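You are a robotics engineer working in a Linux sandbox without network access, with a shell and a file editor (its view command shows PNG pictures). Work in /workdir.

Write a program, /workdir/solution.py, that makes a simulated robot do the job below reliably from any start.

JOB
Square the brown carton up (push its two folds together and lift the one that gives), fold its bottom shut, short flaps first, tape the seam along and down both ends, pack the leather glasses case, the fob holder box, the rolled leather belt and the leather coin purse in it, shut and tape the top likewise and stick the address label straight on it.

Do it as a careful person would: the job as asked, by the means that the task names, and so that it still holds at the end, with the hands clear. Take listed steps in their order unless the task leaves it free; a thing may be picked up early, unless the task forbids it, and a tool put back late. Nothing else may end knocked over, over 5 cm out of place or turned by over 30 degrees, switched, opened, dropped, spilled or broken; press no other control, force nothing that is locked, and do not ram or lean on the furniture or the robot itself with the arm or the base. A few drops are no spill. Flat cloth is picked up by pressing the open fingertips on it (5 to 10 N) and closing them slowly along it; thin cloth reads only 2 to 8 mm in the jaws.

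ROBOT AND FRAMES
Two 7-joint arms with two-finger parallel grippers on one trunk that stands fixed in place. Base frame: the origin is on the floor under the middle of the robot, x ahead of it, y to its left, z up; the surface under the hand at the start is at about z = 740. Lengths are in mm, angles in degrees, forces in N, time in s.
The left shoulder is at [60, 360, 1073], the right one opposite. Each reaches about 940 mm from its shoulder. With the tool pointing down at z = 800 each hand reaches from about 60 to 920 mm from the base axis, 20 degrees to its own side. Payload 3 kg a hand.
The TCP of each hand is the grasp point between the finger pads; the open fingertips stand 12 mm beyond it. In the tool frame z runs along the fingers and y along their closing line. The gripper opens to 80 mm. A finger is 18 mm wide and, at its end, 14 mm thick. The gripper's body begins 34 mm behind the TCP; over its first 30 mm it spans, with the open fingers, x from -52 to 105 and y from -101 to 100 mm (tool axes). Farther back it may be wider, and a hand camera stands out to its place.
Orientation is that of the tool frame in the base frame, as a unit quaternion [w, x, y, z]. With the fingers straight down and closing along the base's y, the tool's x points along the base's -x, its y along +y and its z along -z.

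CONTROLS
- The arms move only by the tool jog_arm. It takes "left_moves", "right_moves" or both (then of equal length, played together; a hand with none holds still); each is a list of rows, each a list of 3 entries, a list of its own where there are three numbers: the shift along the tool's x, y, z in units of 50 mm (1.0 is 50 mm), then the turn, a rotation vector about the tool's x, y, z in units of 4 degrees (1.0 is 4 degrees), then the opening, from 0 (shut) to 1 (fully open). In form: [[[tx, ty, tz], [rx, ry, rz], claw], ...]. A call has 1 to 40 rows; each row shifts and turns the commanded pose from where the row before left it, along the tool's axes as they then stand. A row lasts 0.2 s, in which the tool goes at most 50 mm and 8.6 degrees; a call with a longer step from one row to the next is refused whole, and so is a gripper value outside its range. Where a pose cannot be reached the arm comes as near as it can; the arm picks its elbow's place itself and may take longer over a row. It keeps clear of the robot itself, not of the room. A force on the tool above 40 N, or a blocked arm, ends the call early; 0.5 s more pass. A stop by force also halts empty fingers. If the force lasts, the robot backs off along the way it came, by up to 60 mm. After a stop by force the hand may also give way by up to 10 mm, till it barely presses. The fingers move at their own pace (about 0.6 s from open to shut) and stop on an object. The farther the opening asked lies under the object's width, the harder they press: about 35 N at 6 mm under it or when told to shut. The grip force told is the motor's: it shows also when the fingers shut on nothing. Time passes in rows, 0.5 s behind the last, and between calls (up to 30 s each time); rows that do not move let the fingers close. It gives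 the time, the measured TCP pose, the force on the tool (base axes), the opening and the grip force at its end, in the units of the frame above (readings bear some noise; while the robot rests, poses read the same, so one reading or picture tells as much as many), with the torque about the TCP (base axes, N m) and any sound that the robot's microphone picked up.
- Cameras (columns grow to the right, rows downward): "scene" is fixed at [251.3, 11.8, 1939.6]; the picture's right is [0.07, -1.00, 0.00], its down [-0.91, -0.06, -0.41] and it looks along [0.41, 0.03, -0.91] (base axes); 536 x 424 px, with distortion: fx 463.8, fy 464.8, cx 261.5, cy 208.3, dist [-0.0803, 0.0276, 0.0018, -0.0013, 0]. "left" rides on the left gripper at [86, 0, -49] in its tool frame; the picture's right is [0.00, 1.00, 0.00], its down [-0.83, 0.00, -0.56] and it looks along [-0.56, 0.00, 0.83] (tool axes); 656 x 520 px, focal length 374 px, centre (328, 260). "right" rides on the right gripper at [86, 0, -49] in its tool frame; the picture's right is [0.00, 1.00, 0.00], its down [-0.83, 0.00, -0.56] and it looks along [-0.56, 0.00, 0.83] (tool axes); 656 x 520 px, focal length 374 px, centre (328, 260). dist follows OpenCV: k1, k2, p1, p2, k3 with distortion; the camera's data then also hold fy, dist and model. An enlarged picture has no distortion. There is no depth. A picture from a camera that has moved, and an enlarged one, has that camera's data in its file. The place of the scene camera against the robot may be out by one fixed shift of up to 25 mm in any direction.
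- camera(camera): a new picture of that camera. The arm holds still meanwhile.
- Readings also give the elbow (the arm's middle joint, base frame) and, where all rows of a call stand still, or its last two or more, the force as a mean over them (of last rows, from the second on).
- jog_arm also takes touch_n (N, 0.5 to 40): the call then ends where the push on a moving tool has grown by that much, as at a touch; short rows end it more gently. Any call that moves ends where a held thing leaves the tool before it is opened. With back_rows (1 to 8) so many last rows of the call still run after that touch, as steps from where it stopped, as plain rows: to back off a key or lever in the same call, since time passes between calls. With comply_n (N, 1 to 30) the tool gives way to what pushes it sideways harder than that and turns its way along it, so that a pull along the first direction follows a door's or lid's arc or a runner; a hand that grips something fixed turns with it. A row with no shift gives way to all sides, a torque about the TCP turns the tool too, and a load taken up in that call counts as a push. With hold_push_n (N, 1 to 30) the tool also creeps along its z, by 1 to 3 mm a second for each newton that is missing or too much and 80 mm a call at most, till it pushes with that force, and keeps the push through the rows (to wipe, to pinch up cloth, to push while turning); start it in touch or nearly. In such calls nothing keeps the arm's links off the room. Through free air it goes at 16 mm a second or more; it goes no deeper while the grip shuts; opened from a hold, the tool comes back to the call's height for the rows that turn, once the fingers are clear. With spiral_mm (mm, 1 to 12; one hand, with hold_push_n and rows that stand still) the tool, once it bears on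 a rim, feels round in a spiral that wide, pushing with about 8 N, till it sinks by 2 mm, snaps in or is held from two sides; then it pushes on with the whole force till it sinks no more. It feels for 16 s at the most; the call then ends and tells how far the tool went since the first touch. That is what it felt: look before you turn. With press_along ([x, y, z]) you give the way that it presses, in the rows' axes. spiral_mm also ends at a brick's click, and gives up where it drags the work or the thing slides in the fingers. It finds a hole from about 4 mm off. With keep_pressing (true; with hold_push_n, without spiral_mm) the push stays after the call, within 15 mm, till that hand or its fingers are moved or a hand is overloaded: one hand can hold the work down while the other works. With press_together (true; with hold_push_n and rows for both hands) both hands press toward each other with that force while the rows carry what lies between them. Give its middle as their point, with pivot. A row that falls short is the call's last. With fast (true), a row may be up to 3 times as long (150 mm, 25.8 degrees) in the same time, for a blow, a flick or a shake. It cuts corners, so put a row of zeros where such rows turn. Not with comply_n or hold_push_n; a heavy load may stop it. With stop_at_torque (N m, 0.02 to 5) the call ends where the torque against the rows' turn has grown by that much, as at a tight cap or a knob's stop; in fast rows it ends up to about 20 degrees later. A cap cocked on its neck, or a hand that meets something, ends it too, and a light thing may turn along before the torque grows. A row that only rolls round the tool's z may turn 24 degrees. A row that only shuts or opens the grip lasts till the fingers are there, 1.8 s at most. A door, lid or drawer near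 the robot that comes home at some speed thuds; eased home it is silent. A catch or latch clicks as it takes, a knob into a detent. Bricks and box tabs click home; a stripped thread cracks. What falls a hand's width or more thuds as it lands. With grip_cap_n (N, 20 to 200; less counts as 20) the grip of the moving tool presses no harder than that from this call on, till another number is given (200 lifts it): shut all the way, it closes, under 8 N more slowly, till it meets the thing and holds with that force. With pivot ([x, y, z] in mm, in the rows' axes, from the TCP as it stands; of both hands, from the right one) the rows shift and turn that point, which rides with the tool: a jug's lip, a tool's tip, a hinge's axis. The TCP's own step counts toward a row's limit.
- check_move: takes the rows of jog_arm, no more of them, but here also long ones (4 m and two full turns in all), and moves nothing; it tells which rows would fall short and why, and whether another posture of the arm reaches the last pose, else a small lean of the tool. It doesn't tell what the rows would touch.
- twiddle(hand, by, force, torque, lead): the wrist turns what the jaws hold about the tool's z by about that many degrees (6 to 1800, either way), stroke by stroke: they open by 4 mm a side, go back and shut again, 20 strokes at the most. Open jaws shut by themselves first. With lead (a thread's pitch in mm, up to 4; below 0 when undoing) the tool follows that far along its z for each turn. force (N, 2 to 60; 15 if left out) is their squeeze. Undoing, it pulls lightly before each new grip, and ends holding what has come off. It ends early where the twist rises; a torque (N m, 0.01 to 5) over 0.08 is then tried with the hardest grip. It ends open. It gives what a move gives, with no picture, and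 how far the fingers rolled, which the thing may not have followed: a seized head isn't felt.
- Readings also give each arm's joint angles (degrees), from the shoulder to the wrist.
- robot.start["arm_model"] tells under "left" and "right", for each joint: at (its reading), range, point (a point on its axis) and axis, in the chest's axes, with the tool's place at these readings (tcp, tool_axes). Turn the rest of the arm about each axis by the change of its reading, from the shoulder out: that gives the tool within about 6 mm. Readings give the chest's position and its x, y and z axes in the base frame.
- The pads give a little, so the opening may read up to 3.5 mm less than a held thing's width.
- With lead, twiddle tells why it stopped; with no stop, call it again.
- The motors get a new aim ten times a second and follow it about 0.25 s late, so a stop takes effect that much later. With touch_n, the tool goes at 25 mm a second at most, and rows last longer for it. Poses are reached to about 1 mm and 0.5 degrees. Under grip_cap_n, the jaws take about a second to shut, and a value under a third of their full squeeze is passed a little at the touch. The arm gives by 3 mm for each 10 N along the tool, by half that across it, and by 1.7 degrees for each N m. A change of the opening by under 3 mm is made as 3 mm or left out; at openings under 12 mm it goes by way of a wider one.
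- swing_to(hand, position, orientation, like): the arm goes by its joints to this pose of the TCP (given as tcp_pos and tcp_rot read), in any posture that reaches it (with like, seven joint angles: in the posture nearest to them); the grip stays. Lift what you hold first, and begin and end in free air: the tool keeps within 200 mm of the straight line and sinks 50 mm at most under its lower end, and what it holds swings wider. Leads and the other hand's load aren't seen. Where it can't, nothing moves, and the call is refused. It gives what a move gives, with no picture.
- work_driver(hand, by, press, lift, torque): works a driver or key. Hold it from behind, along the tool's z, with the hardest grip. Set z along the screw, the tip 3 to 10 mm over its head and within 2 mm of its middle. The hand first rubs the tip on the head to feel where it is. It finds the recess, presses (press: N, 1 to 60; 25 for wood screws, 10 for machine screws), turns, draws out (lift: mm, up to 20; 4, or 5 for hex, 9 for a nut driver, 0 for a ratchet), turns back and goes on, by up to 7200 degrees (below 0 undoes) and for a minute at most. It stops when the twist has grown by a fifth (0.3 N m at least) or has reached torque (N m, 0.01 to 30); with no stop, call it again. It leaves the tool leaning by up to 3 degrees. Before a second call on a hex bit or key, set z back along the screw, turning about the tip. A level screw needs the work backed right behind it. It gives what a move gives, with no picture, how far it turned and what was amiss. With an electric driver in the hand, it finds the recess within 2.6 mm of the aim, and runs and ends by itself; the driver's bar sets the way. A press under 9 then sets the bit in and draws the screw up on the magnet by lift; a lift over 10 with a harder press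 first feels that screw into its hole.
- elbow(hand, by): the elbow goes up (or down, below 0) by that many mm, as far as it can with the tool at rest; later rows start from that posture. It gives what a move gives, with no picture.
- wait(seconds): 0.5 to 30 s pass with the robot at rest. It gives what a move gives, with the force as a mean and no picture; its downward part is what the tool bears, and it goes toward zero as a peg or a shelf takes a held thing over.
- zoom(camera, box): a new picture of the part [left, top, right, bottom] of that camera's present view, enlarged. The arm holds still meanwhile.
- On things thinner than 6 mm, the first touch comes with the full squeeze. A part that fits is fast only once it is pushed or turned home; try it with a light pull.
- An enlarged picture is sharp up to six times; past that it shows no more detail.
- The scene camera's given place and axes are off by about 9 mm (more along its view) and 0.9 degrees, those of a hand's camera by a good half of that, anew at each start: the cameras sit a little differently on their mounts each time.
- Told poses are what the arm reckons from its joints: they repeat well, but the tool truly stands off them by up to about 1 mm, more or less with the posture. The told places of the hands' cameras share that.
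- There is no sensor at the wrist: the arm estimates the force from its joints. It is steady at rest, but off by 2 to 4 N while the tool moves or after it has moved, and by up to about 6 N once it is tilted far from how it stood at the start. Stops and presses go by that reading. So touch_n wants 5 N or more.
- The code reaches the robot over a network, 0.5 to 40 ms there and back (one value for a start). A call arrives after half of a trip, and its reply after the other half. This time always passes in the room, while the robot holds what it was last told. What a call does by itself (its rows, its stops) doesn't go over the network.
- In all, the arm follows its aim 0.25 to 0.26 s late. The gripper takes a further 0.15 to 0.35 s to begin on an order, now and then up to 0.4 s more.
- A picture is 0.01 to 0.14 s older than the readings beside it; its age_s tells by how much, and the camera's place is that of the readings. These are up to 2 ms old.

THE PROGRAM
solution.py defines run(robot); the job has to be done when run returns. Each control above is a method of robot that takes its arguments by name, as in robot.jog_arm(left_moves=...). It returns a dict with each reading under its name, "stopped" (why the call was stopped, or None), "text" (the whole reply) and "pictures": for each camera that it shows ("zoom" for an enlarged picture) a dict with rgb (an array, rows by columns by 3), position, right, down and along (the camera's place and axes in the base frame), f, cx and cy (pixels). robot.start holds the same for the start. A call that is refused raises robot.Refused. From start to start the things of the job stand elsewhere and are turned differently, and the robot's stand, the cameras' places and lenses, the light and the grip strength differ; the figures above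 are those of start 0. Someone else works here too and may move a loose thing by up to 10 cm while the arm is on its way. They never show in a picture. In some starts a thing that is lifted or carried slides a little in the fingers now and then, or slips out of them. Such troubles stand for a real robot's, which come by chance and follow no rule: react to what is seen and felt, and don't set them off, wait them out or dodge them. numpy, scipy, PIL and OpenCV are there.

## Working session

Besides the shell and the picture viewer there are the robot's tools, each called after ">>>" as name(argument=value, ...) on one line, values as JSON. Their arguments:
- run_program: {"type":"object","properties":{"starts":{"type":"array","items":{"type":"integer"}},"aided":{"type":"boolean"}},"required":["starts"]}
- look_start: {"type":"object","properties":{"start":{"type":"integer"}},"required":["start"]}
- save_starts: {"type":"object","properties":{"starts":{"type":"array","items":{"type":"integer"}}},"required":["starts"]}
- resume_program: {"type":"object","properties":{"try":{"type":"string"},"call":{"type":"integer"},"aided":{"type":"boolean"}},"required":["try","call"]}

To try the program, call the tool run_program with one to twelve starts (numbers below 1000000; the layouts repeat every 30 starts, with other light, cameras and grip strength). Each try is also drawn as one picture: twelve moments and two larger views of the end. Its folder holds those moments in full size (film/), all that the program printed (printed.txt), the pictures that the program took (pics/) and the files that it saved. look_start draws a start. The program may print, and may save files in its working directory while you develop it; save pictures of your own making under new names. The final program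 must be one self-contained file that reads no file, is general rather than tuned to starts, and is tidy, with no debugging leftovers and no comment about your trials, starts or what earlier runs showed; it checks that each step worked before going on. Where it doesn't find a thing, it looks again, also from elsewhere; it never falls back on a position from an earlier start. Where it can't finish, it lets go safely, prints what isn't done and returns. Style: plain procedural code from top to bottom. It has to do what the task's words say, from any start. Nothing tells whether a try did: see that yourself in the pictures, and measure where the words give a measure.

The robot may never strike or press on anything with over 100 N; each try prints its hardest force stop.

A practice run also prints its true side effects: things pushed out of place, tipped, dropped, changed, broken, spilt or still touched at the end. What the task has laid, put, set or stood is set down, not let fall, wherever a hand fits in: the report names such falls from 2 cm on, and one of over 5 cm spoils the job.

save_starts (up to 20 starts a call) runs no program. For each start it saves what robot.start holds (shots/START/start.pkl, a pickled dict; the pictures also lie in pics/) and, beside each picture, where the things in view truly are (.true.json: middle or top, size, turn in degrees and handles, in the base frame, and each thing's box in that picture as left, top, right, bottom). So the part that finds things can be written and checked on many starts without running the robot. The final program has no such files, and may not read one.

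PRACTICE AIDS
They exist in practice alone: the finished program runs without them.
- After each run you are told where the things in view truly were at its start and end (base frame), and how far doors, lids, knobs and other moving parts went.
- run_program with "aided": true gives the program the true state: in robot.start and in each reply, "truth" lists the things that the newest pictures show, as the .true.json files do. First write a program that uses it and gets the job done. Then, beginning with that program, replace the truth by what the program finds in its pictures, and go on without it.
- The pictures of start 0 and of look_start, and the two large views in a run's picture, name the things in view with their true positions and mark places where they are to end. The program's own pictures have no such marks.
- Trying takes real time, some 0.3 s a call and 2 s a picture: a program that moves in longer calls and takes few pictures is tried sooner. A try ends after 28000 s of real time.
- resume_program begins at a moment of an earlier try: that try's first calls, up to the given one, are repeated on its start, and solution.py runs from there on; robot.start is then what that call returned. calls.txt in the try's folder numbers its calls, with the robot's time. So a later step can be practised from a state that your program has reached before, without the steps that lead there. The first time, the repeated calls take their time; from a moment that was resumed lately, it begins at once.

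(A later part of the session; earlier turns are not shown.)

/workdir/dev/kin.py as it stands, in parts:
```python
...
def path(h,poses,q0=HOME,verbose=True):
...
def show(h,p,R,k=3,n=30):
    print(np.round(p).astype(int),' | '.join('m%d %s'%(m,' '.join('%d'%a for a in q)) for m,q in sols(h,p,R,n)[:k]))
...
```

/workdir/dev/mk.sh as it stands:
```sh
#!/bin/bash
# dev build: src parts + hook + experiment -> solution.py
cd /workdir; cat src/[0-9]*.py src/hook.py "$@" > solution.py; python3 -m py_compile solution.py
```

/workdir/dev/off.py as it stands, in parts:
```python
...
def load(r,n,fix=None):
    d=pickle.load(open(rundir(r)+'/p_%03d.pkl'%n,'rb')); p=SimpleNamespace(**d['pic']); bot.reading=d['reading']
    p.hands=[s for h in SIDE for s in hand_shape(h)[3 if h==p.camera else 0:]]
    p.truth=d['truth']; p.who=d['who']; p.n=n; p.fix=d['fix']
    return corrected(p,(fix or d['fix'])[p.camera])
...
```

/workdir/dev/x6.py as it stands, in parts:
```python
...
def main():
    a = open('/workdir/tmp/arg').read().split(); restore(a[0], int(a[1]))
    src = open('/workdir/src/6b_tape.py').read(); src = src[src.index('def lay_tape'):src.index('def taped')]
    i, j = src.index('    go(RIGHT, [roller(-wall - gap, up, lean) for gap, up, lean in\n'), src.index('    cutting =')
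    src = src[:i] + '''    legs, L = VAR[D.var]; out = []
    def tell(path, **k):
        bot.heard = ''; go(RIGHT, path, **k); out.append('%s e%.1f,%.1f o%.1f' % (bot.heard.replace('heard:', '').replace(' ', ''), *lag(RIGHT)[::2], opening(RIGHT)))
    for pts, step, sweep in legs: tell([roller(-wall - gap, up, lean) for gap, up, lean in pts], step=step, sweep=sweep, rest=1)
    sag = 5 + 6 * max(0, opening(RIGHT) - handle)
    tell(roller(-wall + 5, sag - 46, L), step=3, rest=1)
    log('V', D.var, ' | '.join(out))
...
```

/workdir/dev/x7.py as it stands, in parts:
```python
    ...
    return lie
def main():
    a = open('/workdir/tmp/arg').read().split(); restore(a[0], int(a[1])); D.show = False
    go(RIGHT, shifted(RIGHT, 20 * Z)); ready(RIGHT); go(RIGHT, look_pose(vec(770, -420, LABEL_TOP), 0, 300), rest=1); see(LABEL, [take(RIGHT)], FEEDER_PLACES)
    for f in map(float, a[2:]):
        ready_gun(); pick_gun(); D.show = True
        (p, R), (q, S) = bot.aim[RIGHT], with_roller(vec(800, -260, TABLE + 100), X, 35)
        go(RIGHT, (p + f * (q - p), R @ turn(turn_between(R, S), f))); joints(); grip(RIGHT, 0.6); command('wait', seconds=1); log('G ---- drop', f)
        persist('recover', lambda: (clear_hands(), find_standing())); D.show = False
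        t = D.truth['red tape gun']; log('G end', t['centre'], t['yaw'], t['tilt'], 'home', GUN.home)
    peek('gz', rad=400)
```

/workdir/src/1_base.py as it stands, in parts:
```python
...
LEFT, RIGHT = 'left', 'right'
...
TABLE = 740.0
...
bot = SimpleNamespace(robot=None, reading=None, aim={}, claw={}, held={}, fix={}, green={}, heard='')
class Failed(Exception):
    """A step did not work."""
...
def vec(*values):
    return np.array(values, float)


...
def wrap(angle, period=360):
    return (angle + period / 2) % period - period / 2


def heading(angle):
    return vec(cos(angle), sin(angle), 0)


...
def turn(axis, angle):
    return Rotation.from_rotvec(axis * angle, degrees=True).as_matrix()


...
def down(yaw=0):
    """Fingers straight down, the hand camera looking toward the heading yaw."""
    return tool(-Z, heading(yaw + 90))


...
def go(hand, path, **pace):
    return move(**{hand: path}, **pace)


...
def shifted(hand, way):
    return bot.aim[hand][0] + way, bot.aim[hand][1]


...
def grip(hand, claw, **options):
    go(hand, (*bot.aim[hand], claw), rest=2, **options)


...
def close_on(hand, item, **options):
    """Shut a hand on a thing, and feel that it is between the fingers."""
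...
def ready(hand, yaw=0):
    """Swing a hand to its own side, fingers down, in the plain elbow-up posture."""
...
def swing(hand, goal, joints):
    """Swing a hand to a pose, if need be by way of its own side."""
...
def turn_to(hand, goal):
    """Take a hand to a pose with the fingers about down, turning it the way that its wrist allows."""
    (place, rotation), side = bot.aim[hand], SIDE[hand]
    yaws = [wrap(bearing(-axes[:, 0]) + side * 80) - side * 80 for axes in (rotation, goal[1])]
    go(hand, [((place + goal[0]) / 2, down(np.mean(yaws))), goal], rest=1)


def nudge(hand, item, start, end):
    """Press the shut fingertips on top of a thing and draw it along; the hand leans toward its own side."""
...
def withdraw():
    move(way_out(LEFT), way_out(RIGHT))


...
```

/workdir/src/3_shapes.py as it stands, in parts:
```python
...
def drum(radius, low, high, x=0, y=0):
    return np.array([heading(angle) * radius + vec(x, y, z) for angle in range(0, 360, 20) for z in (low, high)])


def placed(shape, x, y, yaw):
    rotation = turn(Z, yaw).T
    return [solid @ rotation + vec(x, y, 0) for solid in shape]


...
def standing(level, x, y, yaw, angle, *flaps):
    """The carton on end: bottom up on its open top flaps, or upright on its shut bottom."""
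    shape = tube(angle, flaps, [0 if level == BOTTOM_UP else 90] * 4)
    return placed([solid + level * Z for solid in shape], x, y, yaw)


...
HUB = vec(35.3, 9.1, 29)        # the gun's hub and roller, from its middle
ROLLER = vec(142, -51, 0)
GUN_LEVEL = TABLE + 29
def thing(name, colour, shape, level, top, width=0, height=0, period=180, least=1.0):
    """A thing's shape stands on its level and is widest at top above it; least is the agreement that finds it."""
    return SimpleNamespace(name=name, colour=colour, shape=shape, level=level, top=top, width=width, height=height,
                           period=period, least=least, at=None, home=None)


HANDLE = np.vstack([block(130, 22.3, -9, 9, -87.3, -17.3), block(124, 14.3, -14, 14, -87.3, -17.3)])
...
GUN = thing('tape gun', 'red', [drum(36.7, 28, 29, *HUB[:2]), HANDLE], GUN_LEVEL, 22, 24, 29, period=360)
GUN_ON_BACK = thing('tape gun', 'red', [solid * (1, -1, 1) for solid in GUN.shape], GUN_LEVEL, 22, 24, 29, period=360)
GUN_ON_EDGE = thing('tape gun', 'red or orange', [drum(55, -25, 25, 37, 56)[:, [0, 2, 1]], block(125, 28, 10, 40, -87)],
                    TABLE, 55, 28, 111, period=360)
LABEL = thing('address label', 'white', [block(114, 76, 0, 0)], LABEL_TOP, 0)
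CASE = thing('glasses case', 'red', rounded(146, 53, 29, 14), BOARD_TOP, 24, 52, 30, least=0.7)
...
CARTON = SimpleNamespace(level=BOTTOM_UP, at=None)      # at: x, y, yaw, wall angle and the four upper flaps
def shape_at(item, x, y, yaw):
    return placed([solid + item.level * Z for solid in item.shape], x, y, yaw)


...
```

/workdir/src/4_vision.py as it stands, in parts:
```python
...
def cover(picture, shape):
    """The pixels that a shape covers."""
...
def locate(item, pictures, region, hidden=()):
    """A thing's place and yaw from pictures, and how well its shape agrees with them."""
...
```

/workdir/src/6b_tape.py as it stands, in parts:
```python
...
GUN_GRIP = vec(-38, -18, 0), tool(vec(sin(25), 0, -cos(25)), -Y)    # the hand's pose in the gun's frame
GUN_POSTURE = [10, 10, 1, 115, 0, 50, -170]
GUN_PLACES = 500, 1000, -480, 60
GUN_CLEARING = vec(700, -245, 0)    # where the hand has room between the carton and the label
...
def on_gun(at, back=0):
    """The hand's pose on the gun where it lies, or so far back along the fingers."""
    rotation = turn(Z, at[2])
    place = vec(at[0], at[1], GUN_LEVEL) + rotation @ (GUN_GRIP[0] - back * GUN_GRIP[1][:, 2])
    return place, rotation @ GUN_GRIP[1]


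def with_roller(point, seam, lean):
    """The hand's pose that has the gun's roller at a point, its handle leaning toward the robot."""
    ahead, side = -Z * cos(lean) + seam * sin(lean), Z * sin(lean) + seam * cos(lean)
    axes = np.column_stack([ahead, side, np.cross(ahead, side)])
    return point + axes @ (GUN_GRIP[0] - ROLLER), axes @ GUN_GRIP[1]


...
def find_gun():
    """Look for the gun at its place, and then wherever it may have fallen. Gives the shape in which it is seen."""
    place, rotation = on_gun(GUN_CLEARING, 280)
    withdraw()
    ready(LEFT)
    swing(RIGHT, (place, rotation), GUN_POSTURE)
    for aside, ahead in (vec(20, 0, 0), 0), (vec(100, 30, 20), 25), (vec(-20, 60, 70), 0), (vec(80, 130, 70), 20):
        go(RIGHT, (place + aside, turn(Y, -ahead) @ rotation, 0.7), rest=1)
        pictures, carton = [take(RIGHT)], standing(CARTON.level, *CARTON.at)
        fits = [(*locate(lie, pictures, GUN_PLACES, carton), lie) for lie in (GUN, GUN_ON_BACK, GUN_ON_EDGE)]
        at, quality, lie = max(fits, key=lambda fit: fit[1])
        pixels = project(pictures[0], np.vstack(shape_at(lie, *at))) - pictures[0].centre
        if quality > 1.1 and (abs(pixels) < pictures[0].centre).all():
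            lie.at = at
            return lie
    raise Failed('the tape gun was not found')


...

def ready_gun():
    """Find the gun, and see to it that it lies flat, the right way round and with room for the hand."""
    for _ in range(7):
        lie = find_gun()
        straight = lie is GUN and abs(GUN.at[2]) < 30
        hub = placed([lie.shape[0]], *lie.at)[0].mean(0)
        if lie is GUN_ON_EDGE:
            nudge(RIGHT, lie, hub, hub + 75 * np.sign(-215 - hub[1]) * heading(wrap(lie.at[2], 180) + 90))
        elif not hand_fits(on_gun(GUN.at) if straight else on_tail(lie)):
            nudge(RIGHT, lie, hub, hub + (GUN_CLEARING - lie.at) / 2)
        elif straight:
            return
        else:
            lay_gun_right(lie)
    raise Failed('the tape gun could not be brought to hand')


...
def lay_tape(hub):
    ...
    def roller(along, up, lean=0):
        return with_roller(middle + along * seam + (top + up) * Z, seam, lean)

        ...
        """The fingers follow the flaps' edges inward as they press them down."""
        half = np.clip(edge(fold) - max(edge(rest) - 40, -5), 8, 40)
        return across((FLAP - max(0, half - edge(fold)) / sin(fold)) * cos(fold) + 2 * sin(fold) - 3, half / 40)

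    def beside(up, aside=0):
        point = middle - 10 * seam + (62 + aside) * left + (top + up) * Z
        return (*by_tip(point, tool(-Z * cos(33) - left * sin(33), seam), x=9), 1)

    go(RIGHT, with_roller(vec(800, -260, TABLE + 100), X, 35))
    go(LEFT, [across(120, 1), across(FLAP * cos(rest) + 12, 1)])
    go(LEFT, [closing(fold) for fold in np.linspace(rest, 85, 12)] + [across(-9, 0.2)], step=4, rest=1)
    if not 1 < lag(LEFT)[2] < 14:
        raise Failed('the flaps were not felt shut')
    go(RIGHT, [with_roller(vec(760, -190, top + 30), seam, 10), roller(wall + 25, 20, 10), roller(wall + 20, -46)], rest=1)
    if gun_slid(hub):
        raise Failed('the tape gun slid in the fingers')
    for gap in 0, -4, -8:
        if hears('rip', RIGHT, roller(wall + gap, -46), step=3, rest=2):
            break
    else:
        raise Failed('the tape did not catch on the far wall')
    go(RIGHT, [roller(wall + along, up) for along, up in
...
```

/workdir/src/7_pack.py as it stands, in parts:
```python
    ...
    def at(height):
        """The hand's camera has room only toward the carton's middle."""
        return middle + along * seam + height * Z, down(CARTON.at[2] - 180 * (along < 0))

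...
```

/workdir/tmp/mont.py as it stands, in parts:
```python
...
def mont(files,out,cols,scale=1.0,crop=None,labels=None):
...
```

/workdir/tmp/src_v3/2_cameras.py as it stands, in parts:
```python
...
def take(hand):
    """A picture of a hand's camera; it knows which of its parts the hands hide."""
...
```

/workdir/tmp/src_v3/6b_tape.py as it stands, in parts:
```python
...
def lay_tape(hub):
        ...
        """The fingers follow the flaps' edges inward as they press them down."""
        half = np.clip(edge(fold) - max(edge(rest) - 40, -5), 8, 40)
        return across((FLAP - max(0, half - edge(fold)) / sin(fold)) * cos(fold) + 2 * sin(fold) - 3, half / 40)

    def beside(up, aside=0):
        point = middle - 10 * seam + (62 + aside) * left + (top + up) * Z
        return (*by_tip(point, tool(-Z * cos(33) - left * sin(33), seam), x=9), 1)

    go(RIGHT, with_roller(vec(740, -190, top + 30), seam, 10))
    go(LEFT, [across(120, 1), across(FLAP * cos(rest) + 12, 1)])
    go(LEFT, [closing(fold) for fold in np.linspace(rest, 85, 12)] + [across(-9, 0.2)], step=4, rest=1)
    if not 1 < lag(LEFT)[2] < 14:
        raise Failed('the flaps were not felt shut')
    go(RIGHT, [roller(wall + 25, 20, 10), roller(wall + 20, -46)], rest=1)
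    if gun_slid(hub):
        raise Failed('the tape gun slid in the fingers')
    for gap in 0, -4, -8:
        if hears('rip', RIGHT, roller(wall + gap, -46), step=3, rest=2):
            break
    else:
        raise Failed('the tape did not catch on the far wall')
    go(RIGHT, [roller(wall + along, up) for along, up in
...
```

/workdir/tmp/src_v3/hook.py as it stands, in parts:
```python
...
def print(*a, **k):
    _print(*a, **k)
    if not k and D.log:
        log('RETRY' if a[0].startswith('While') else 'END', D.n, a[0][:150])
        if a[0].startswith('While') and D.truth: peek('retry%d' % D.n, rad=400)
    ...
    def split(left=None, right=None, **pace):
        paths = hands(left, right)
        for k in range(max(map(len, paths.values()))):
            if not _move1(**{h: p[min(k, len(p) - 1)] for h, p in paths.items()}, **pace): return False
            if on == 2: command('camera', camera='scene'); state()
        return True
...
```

View /workdir/tmp/m.png

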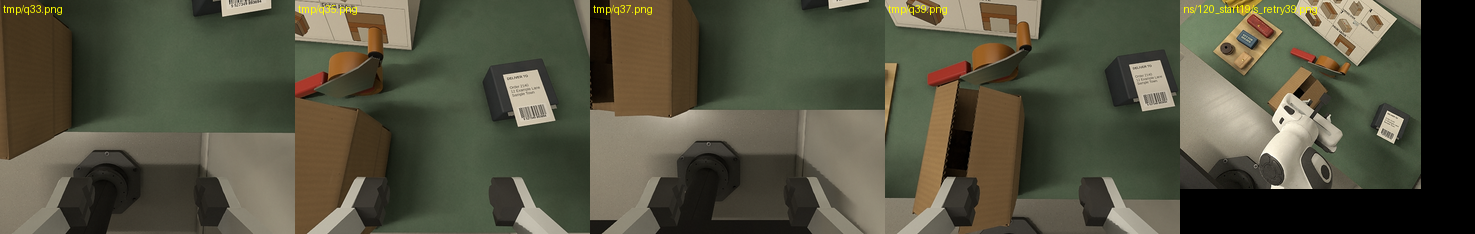

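```bash
cd /workdir
python3 - <<'E'
import sys; sys.path.insert(0,'dev'); from sub import *
sub('3_shapes.py',
(cut('3_shapes.py',"GUN_ON_BACK = ","LABEL = thing"),
"""GUN_PARTS = [drum(55, -25, 25, *HUB[:2]), HANDLE, drum(12, -25, 25, *ROLLER[:2])]
GUN_ON_BACK = thing('tape gun', 'red or orange', [part @ turn(X, 180) for part in GUN_PARTS], GUN_LEVEL, 15, 24, 29, 360)
GUN_ON_EDGE = thing('tape gun', 'red or orange', [part @ turn(X, 90) @ turn(Y, 20) for part in GUN_PARTS],
                    TABLE + 49, 10, 56, 61, 360)
"""))
sub('6b_tape.py',
("    go(RIGHT, with_roller(vec(800, -260, TABLE + 100), X, 35))\n", "    go(RIGHT, with_roller(vec(740, -190, top + 30), seam, 10))\n"),
("[with_roller(vec(760, -190, top + 30), seam, 10), roller(wall + 25, 20, 10)", "[roller(wall + 25, 20, 10)"),
(cut('6b_tape.py',"    place, rotation = on_gun(GUN_CLEARING, 280)","        pictures, carton = [take(RIGHT)]"),
"""    looks = [(vec(*place), turn(Y, -ahead) @ GUN_GRIP[1], 0.7) for *place, ahead in
             ((565, -260, 1025, 0), (770, -230, 1060, 15), (750, -60, 1090, 15), (530, -200, 1090, 0))]
    withdraw()
    ready(LEFT)
    swing(RIGHT, looks[0], GUN_POSTURE)
    for look in looks:
        go(RIGHT, look, rest=1)
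"""),
("def ready_gun():", '''def tip_gun_over(hub):
    """Take the gun that stands on its edge by the roll, and tip it onto its side near its place."""
    yaw = wrap(GUN_ON_EDGE.at[2] - 90, 180) + 90
    place, tipped = hub + 36 * Z, down(yaw - GUN_ON_EDGE.at[2])
    goal = vec(GUN.home[0] + HUB[0], -215, TABLE + 84), turn(X, 45) @ tipped
    turn_to(RIGHT, (place + 140 * Z, down(yaw), 1))
    if not go(RIGHT, (place, down(yaw)), step=6, touch_n=15):
        raise Failed('the hand met something on its way to the tape gun')
    close_on(RIGHT, GUN_ON_EDGE)
    go(RIGHT, [shifted(RIGHT, 60 * Z), (vec(760, min(place[1], -150), 1100), down(yaw))], step=20)
    turn_to(RIGHT, (goal[0] + 280 * Z, tipped))
    go(RIGHT, (goal[0] + 90 * Z, goal[1]), step=20, sweep=4)
    go(RIGHT, goal, step=5, touch_n=10)
    grip(RIGHT, 1)
    bot.held[RIGHT] = GUN
    go(RIGHT, [shifted(RIGHT, -50 * goal[1][:, 2]), (goal[0] + 180 * Z - 40 * Y, tipped)], step=10)


def ready_gun():'''),
("            nudge(RIGHT, lie, hub, hub + 75 * np.sign(-215 - hub[1]) * heading(wrap(lie.at[2], 180) + 90))\n", "            tip_gun_over(hub)\n"),
("hub = placed([lie.shape[0]], *lie.at)[0].mean(0)", "hub = shape_at(lie, *lie.at)[0].mean(0)"))
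E
sed -i 's/with_roller(vec(800, -260, TABLE + 100), X, 35)/with_roller(vec(740, -190, CARTON.level + LID + 30), X, 10)/; s/; joints(); grip/; grip/; s/^def main():/TRIES = 2\ndef main():/' dev/x7.py
echo 115_start19 126 1.0 0.75 0.5 0.3 1.0 > tmp/arg; dev/mk.sh dev/x7.py; cat > dev/gun.sh <<'E'
rm -f /workdir/tmp/m.png; python3 /workdir/dev/show.py -t 50 -g '^G|FAIL|RETRY|real|elbow|  q |tip_gun|lay_gun|nudge' -c 6 -s 0.38 'g*' | cut -c1-130; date
E
```

```text
(no output)
```

>>> resume_program(try="115_start19", call=126, aided=true)

```text
start 19: the program ran to its end; ended at 422 s after 70 calls; force stops 0; side effects: none; picture: runs/121_start19/film.png
truly, at the start (base frame, mm): brown carton middle [728.0, 50.0, 742.0], turned -124.0 degrees; leather glasses case middle [834.0, 346.0, 761.0], turned -93.0 degrees; brown carton inside top [693.0, 73.0, 813.0], turned -124.0 degrees; fob holder box middle [739.0, 346.0, 763.0], turned -86.0 degrees; rolled leather belt middle [644.0, 395.0, 760.0], turned 120.0 degrees; leather coin purse middle [647.0, 295.0, 757.0], turned -2.0 degrees; address label middle [797.0, -409.0, 815.0], turned -80.0 degrees; brown carton right bottom flap middle [567.0, -47.0, 744.0], turned to -0.0 degrees (shut 90.0, open 0.0); brown carton back bottom flap middle [580.0, -20.0, 751.0], turned to 0.0 degrees (shut 90.0, open 0.0); brown carton right wall middle [633.0, -92.0, 744.0], turned to 2.0 degrees (shut 90.0, open 0.0); order board middle [739.0, 346.0, 743.0], turned -90.0 degrees; brown carton back wall middle [650.0, -67.0, 751.0], turned to 178.0 degrees (shut 90.0, open 0.0)
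truly, at the end (base frame, mm): brown carton middle [655.0, 36.0, 859.0], turned 176.0 degrees; leather glasses case middle [834.0, 346.0, 761.0], turned -93.0 degrees; brown carton inside top [650.0, -36.0, 901.0], turned 176.0 degrees; fob holder box middle [739.0, 346.0, 763.0], turned -86.0 degrees; rolled leather belt middle [644.0, 395.0, 760.0], turned 120.0 degrees; leather coin purse middle [647.0, 295.0, 757.0], turned -2.0 degrees; address label middle [797.0, -409.0, 815.0], turned -80.0 degrees; brown carton back bottom flap middle [641.0, -78.0, 929.0], turned to 52.7 degrees (shut 90.0, open 0.0); brown carton right bottom flap middle [580.0, -32.0, 904.0], turned to 88.6 degrees (shut 90.0, open 0.0); brown carton back wall middle [639.0, -107.0, 859.0], turned to 92.6 degrees (shut 90.0, open 0.0); brown carton right wall middle [545.0, -28.0, 859.0], turned to 87.4 degrees (shut 90.0, open 0.0); brown carton front bottom flap middle [653.0, 8.0, 929.0], turned to 52.8 degrees (shut 90.0, open 0.0); brown carton left bottom flap middle [713.0, -38.0, 904.0], turned to 88.6 degrees (shut 90.0, open 0.0); brown carton back top flap middle [639.0, -106.0, 775.0], turned to 1.1 degrees (shut 90.0, open 0.0); brown carton right top flap middle [545.0, -28.0, 779.0], turned to 0.1 degrees (shut 90.0, open 0.0); order board middle [739.0, 346.0, 743.0], turned -90.0 degrees
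truly, parts that move: brown carton right bottom flap turns from 90 (shut) to 0 (open) degrees: -0 at the start, -0 to 88.6 on the way, 88.6 at the end; brown carton back bottom flap turns from 90 (shut) to 0 (open) degrees: 0 at the start, 0 to 52.7 on the way, 52.7 at the end; brown carton right wall turns from 90 (shut) to 0 (open) degrees: 2 at the start, 2 to 87.4 on the way, 87.4 at the end; brown carton back wall turns from 90 (shut) to 0 (open) degrees: 178 at the start, 92.6 to 178 on the way, 92.6 at the end; brown carton front bottom flap turns from 90 (shut) to 0 (open) degrees: 52.8 at the start, 52.8 to 52.8 on the way, 52.8 at the end; brown carton left bottom flap turns from 90 (shut) to 0 (open) degrees: 88.6 at the start, 88.6 to 88.6 on the way, 88.6 at the end; brown carton back top flap turns from 90 (shut) to 0 (open) degrees: 1.1 at the start, 1.1 to 1.1 on the way, 1.1 at the end; brown carton front top flap turns from 90 (shut) to 0 (open) degrees: 0.7 at the start, 0.7 to 0.7 on the way, 0.7 at the end
While trying to recover: the tape gun was not found
While trying to recover: the tape gun was not found
```

```bash
bash /workdir/dev/gun.sh
```

```text
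== 121_start19
G 13 ['GUN'] [ 740.5 -246.6 -1.4] [1.9 0.4 0.4] true [740.0, -250.0, 769.0] 0.0 0
G ---- drop 1.0
RETRY 40 While trying to recover: the tape gun was not found
  ! elbow 46 [26.3, -470.9, 1378.0]
  ! elbow 47 [26.3, -470.9, 1378.0]
  ! elbow 48 [25.0, -471.0, 1378.1]
RETRY 57 While trying to recover: the tape gun was not found
G end [897.0, -275.0, 767.0] -173.0 176 home [ 738.7 -250.2 0. ]
FAILED the tape gun was not found
real s 73 robot s 422 calls 70
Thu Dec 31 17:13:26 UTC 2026
```

View /workdir/tmp/m.png

```text
The path /workdir/tmp/m.png does not exist. Please provide a valid path.
```

```bash
cd /workdir; cat > tmp/gv.py <<'E'
import pickle,glob,sys
sys.path.insert(0,'tmp'); from mont import mont
from PIL import Image
exec(''.join(open(f).read() for f in sorted(glob.glob('src/[0-9]*.py'))))
np.set_printoptions(precision=1,suppress=True)
fs=[]
for arg in sys.argv[1:]:
    r,n=arg.split(':'); d=glob.glob(f'runs/{r}_*')[0]; p=pickle.load(open(f'{d}/p_{int(n):03d}.pkl','rb')); pic=SimpleNamespace(**p['pic']); t=p['truth'].get('red tape gun')
    vars(CARTON).update(pickle.load(open('runs/115_start19/state_126.pkl','rb'))['carton']); carton=standing(CARTON.level,*CARTON.at)
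    fits=[(*locate(l,[pic],GUN_PLACES,carton),l) for l in (GUN,GUN_ON_BACK,GUN_ON_EDGE)]
    print(arg,t and (t['centre'],t['yaw'],t['tilt']),*['%s q%.2f'%f[:2] for f in fits])
    im=pic.rgb.copy(); at,q,l=max(fits,key=lambda f:f[1])
    cv2.drawContours(im,cv2.findContours(cover(pic,shape_at(l,*at)),cv2.RETR_LIST,cv2.CHAIN_APPROX_NONE)[0],-1,(0,255,255),1)
    o='tmp/q%s_%s.png'%(r,n); Image.fromarray(im).save(o); fs.append(o)
mont(fs,'tmp/m.png',4,0.55)
E
ls runs/121_start19/p_0[34]* | tr '\n' ' '; python3 tmp/gv.py 121:36 121:38 120:39 120:35
```

```text
runs/121_start19/p_034.pkl runs/121_start19/p_036.pkl runs/121_start19/p_038.pkl runs/121_start19/p_040.pkl 121:36 ([897.0, -275.0, 767.0], -173.0, 176) [ 950.3 -266.6  -24.4] q0.25 [ 652.7 -382.1   22.3] q0.00 [ 946.2 -264.5  -10.4] q0.22
121:38 None [ 937.4 -264.5  -15.2] q0.35 [ 954.5 -256.5   12.1] q0.24 [ 950.  -261.2   -5.1] q0.08
120:39 ([850.0, -4.0, 789.0], -83.0, 90) [797.   45.4  45.5] q0.79 [777.6  35.4  58.3] q0.33 [817.8  38.6 137.5] q0.23
120:35 None [784.   55.7  25.2] q0.33 [ 560.2 -385.2   29.6] q0.00 [749.4 132.8 154. ] q1.43
```

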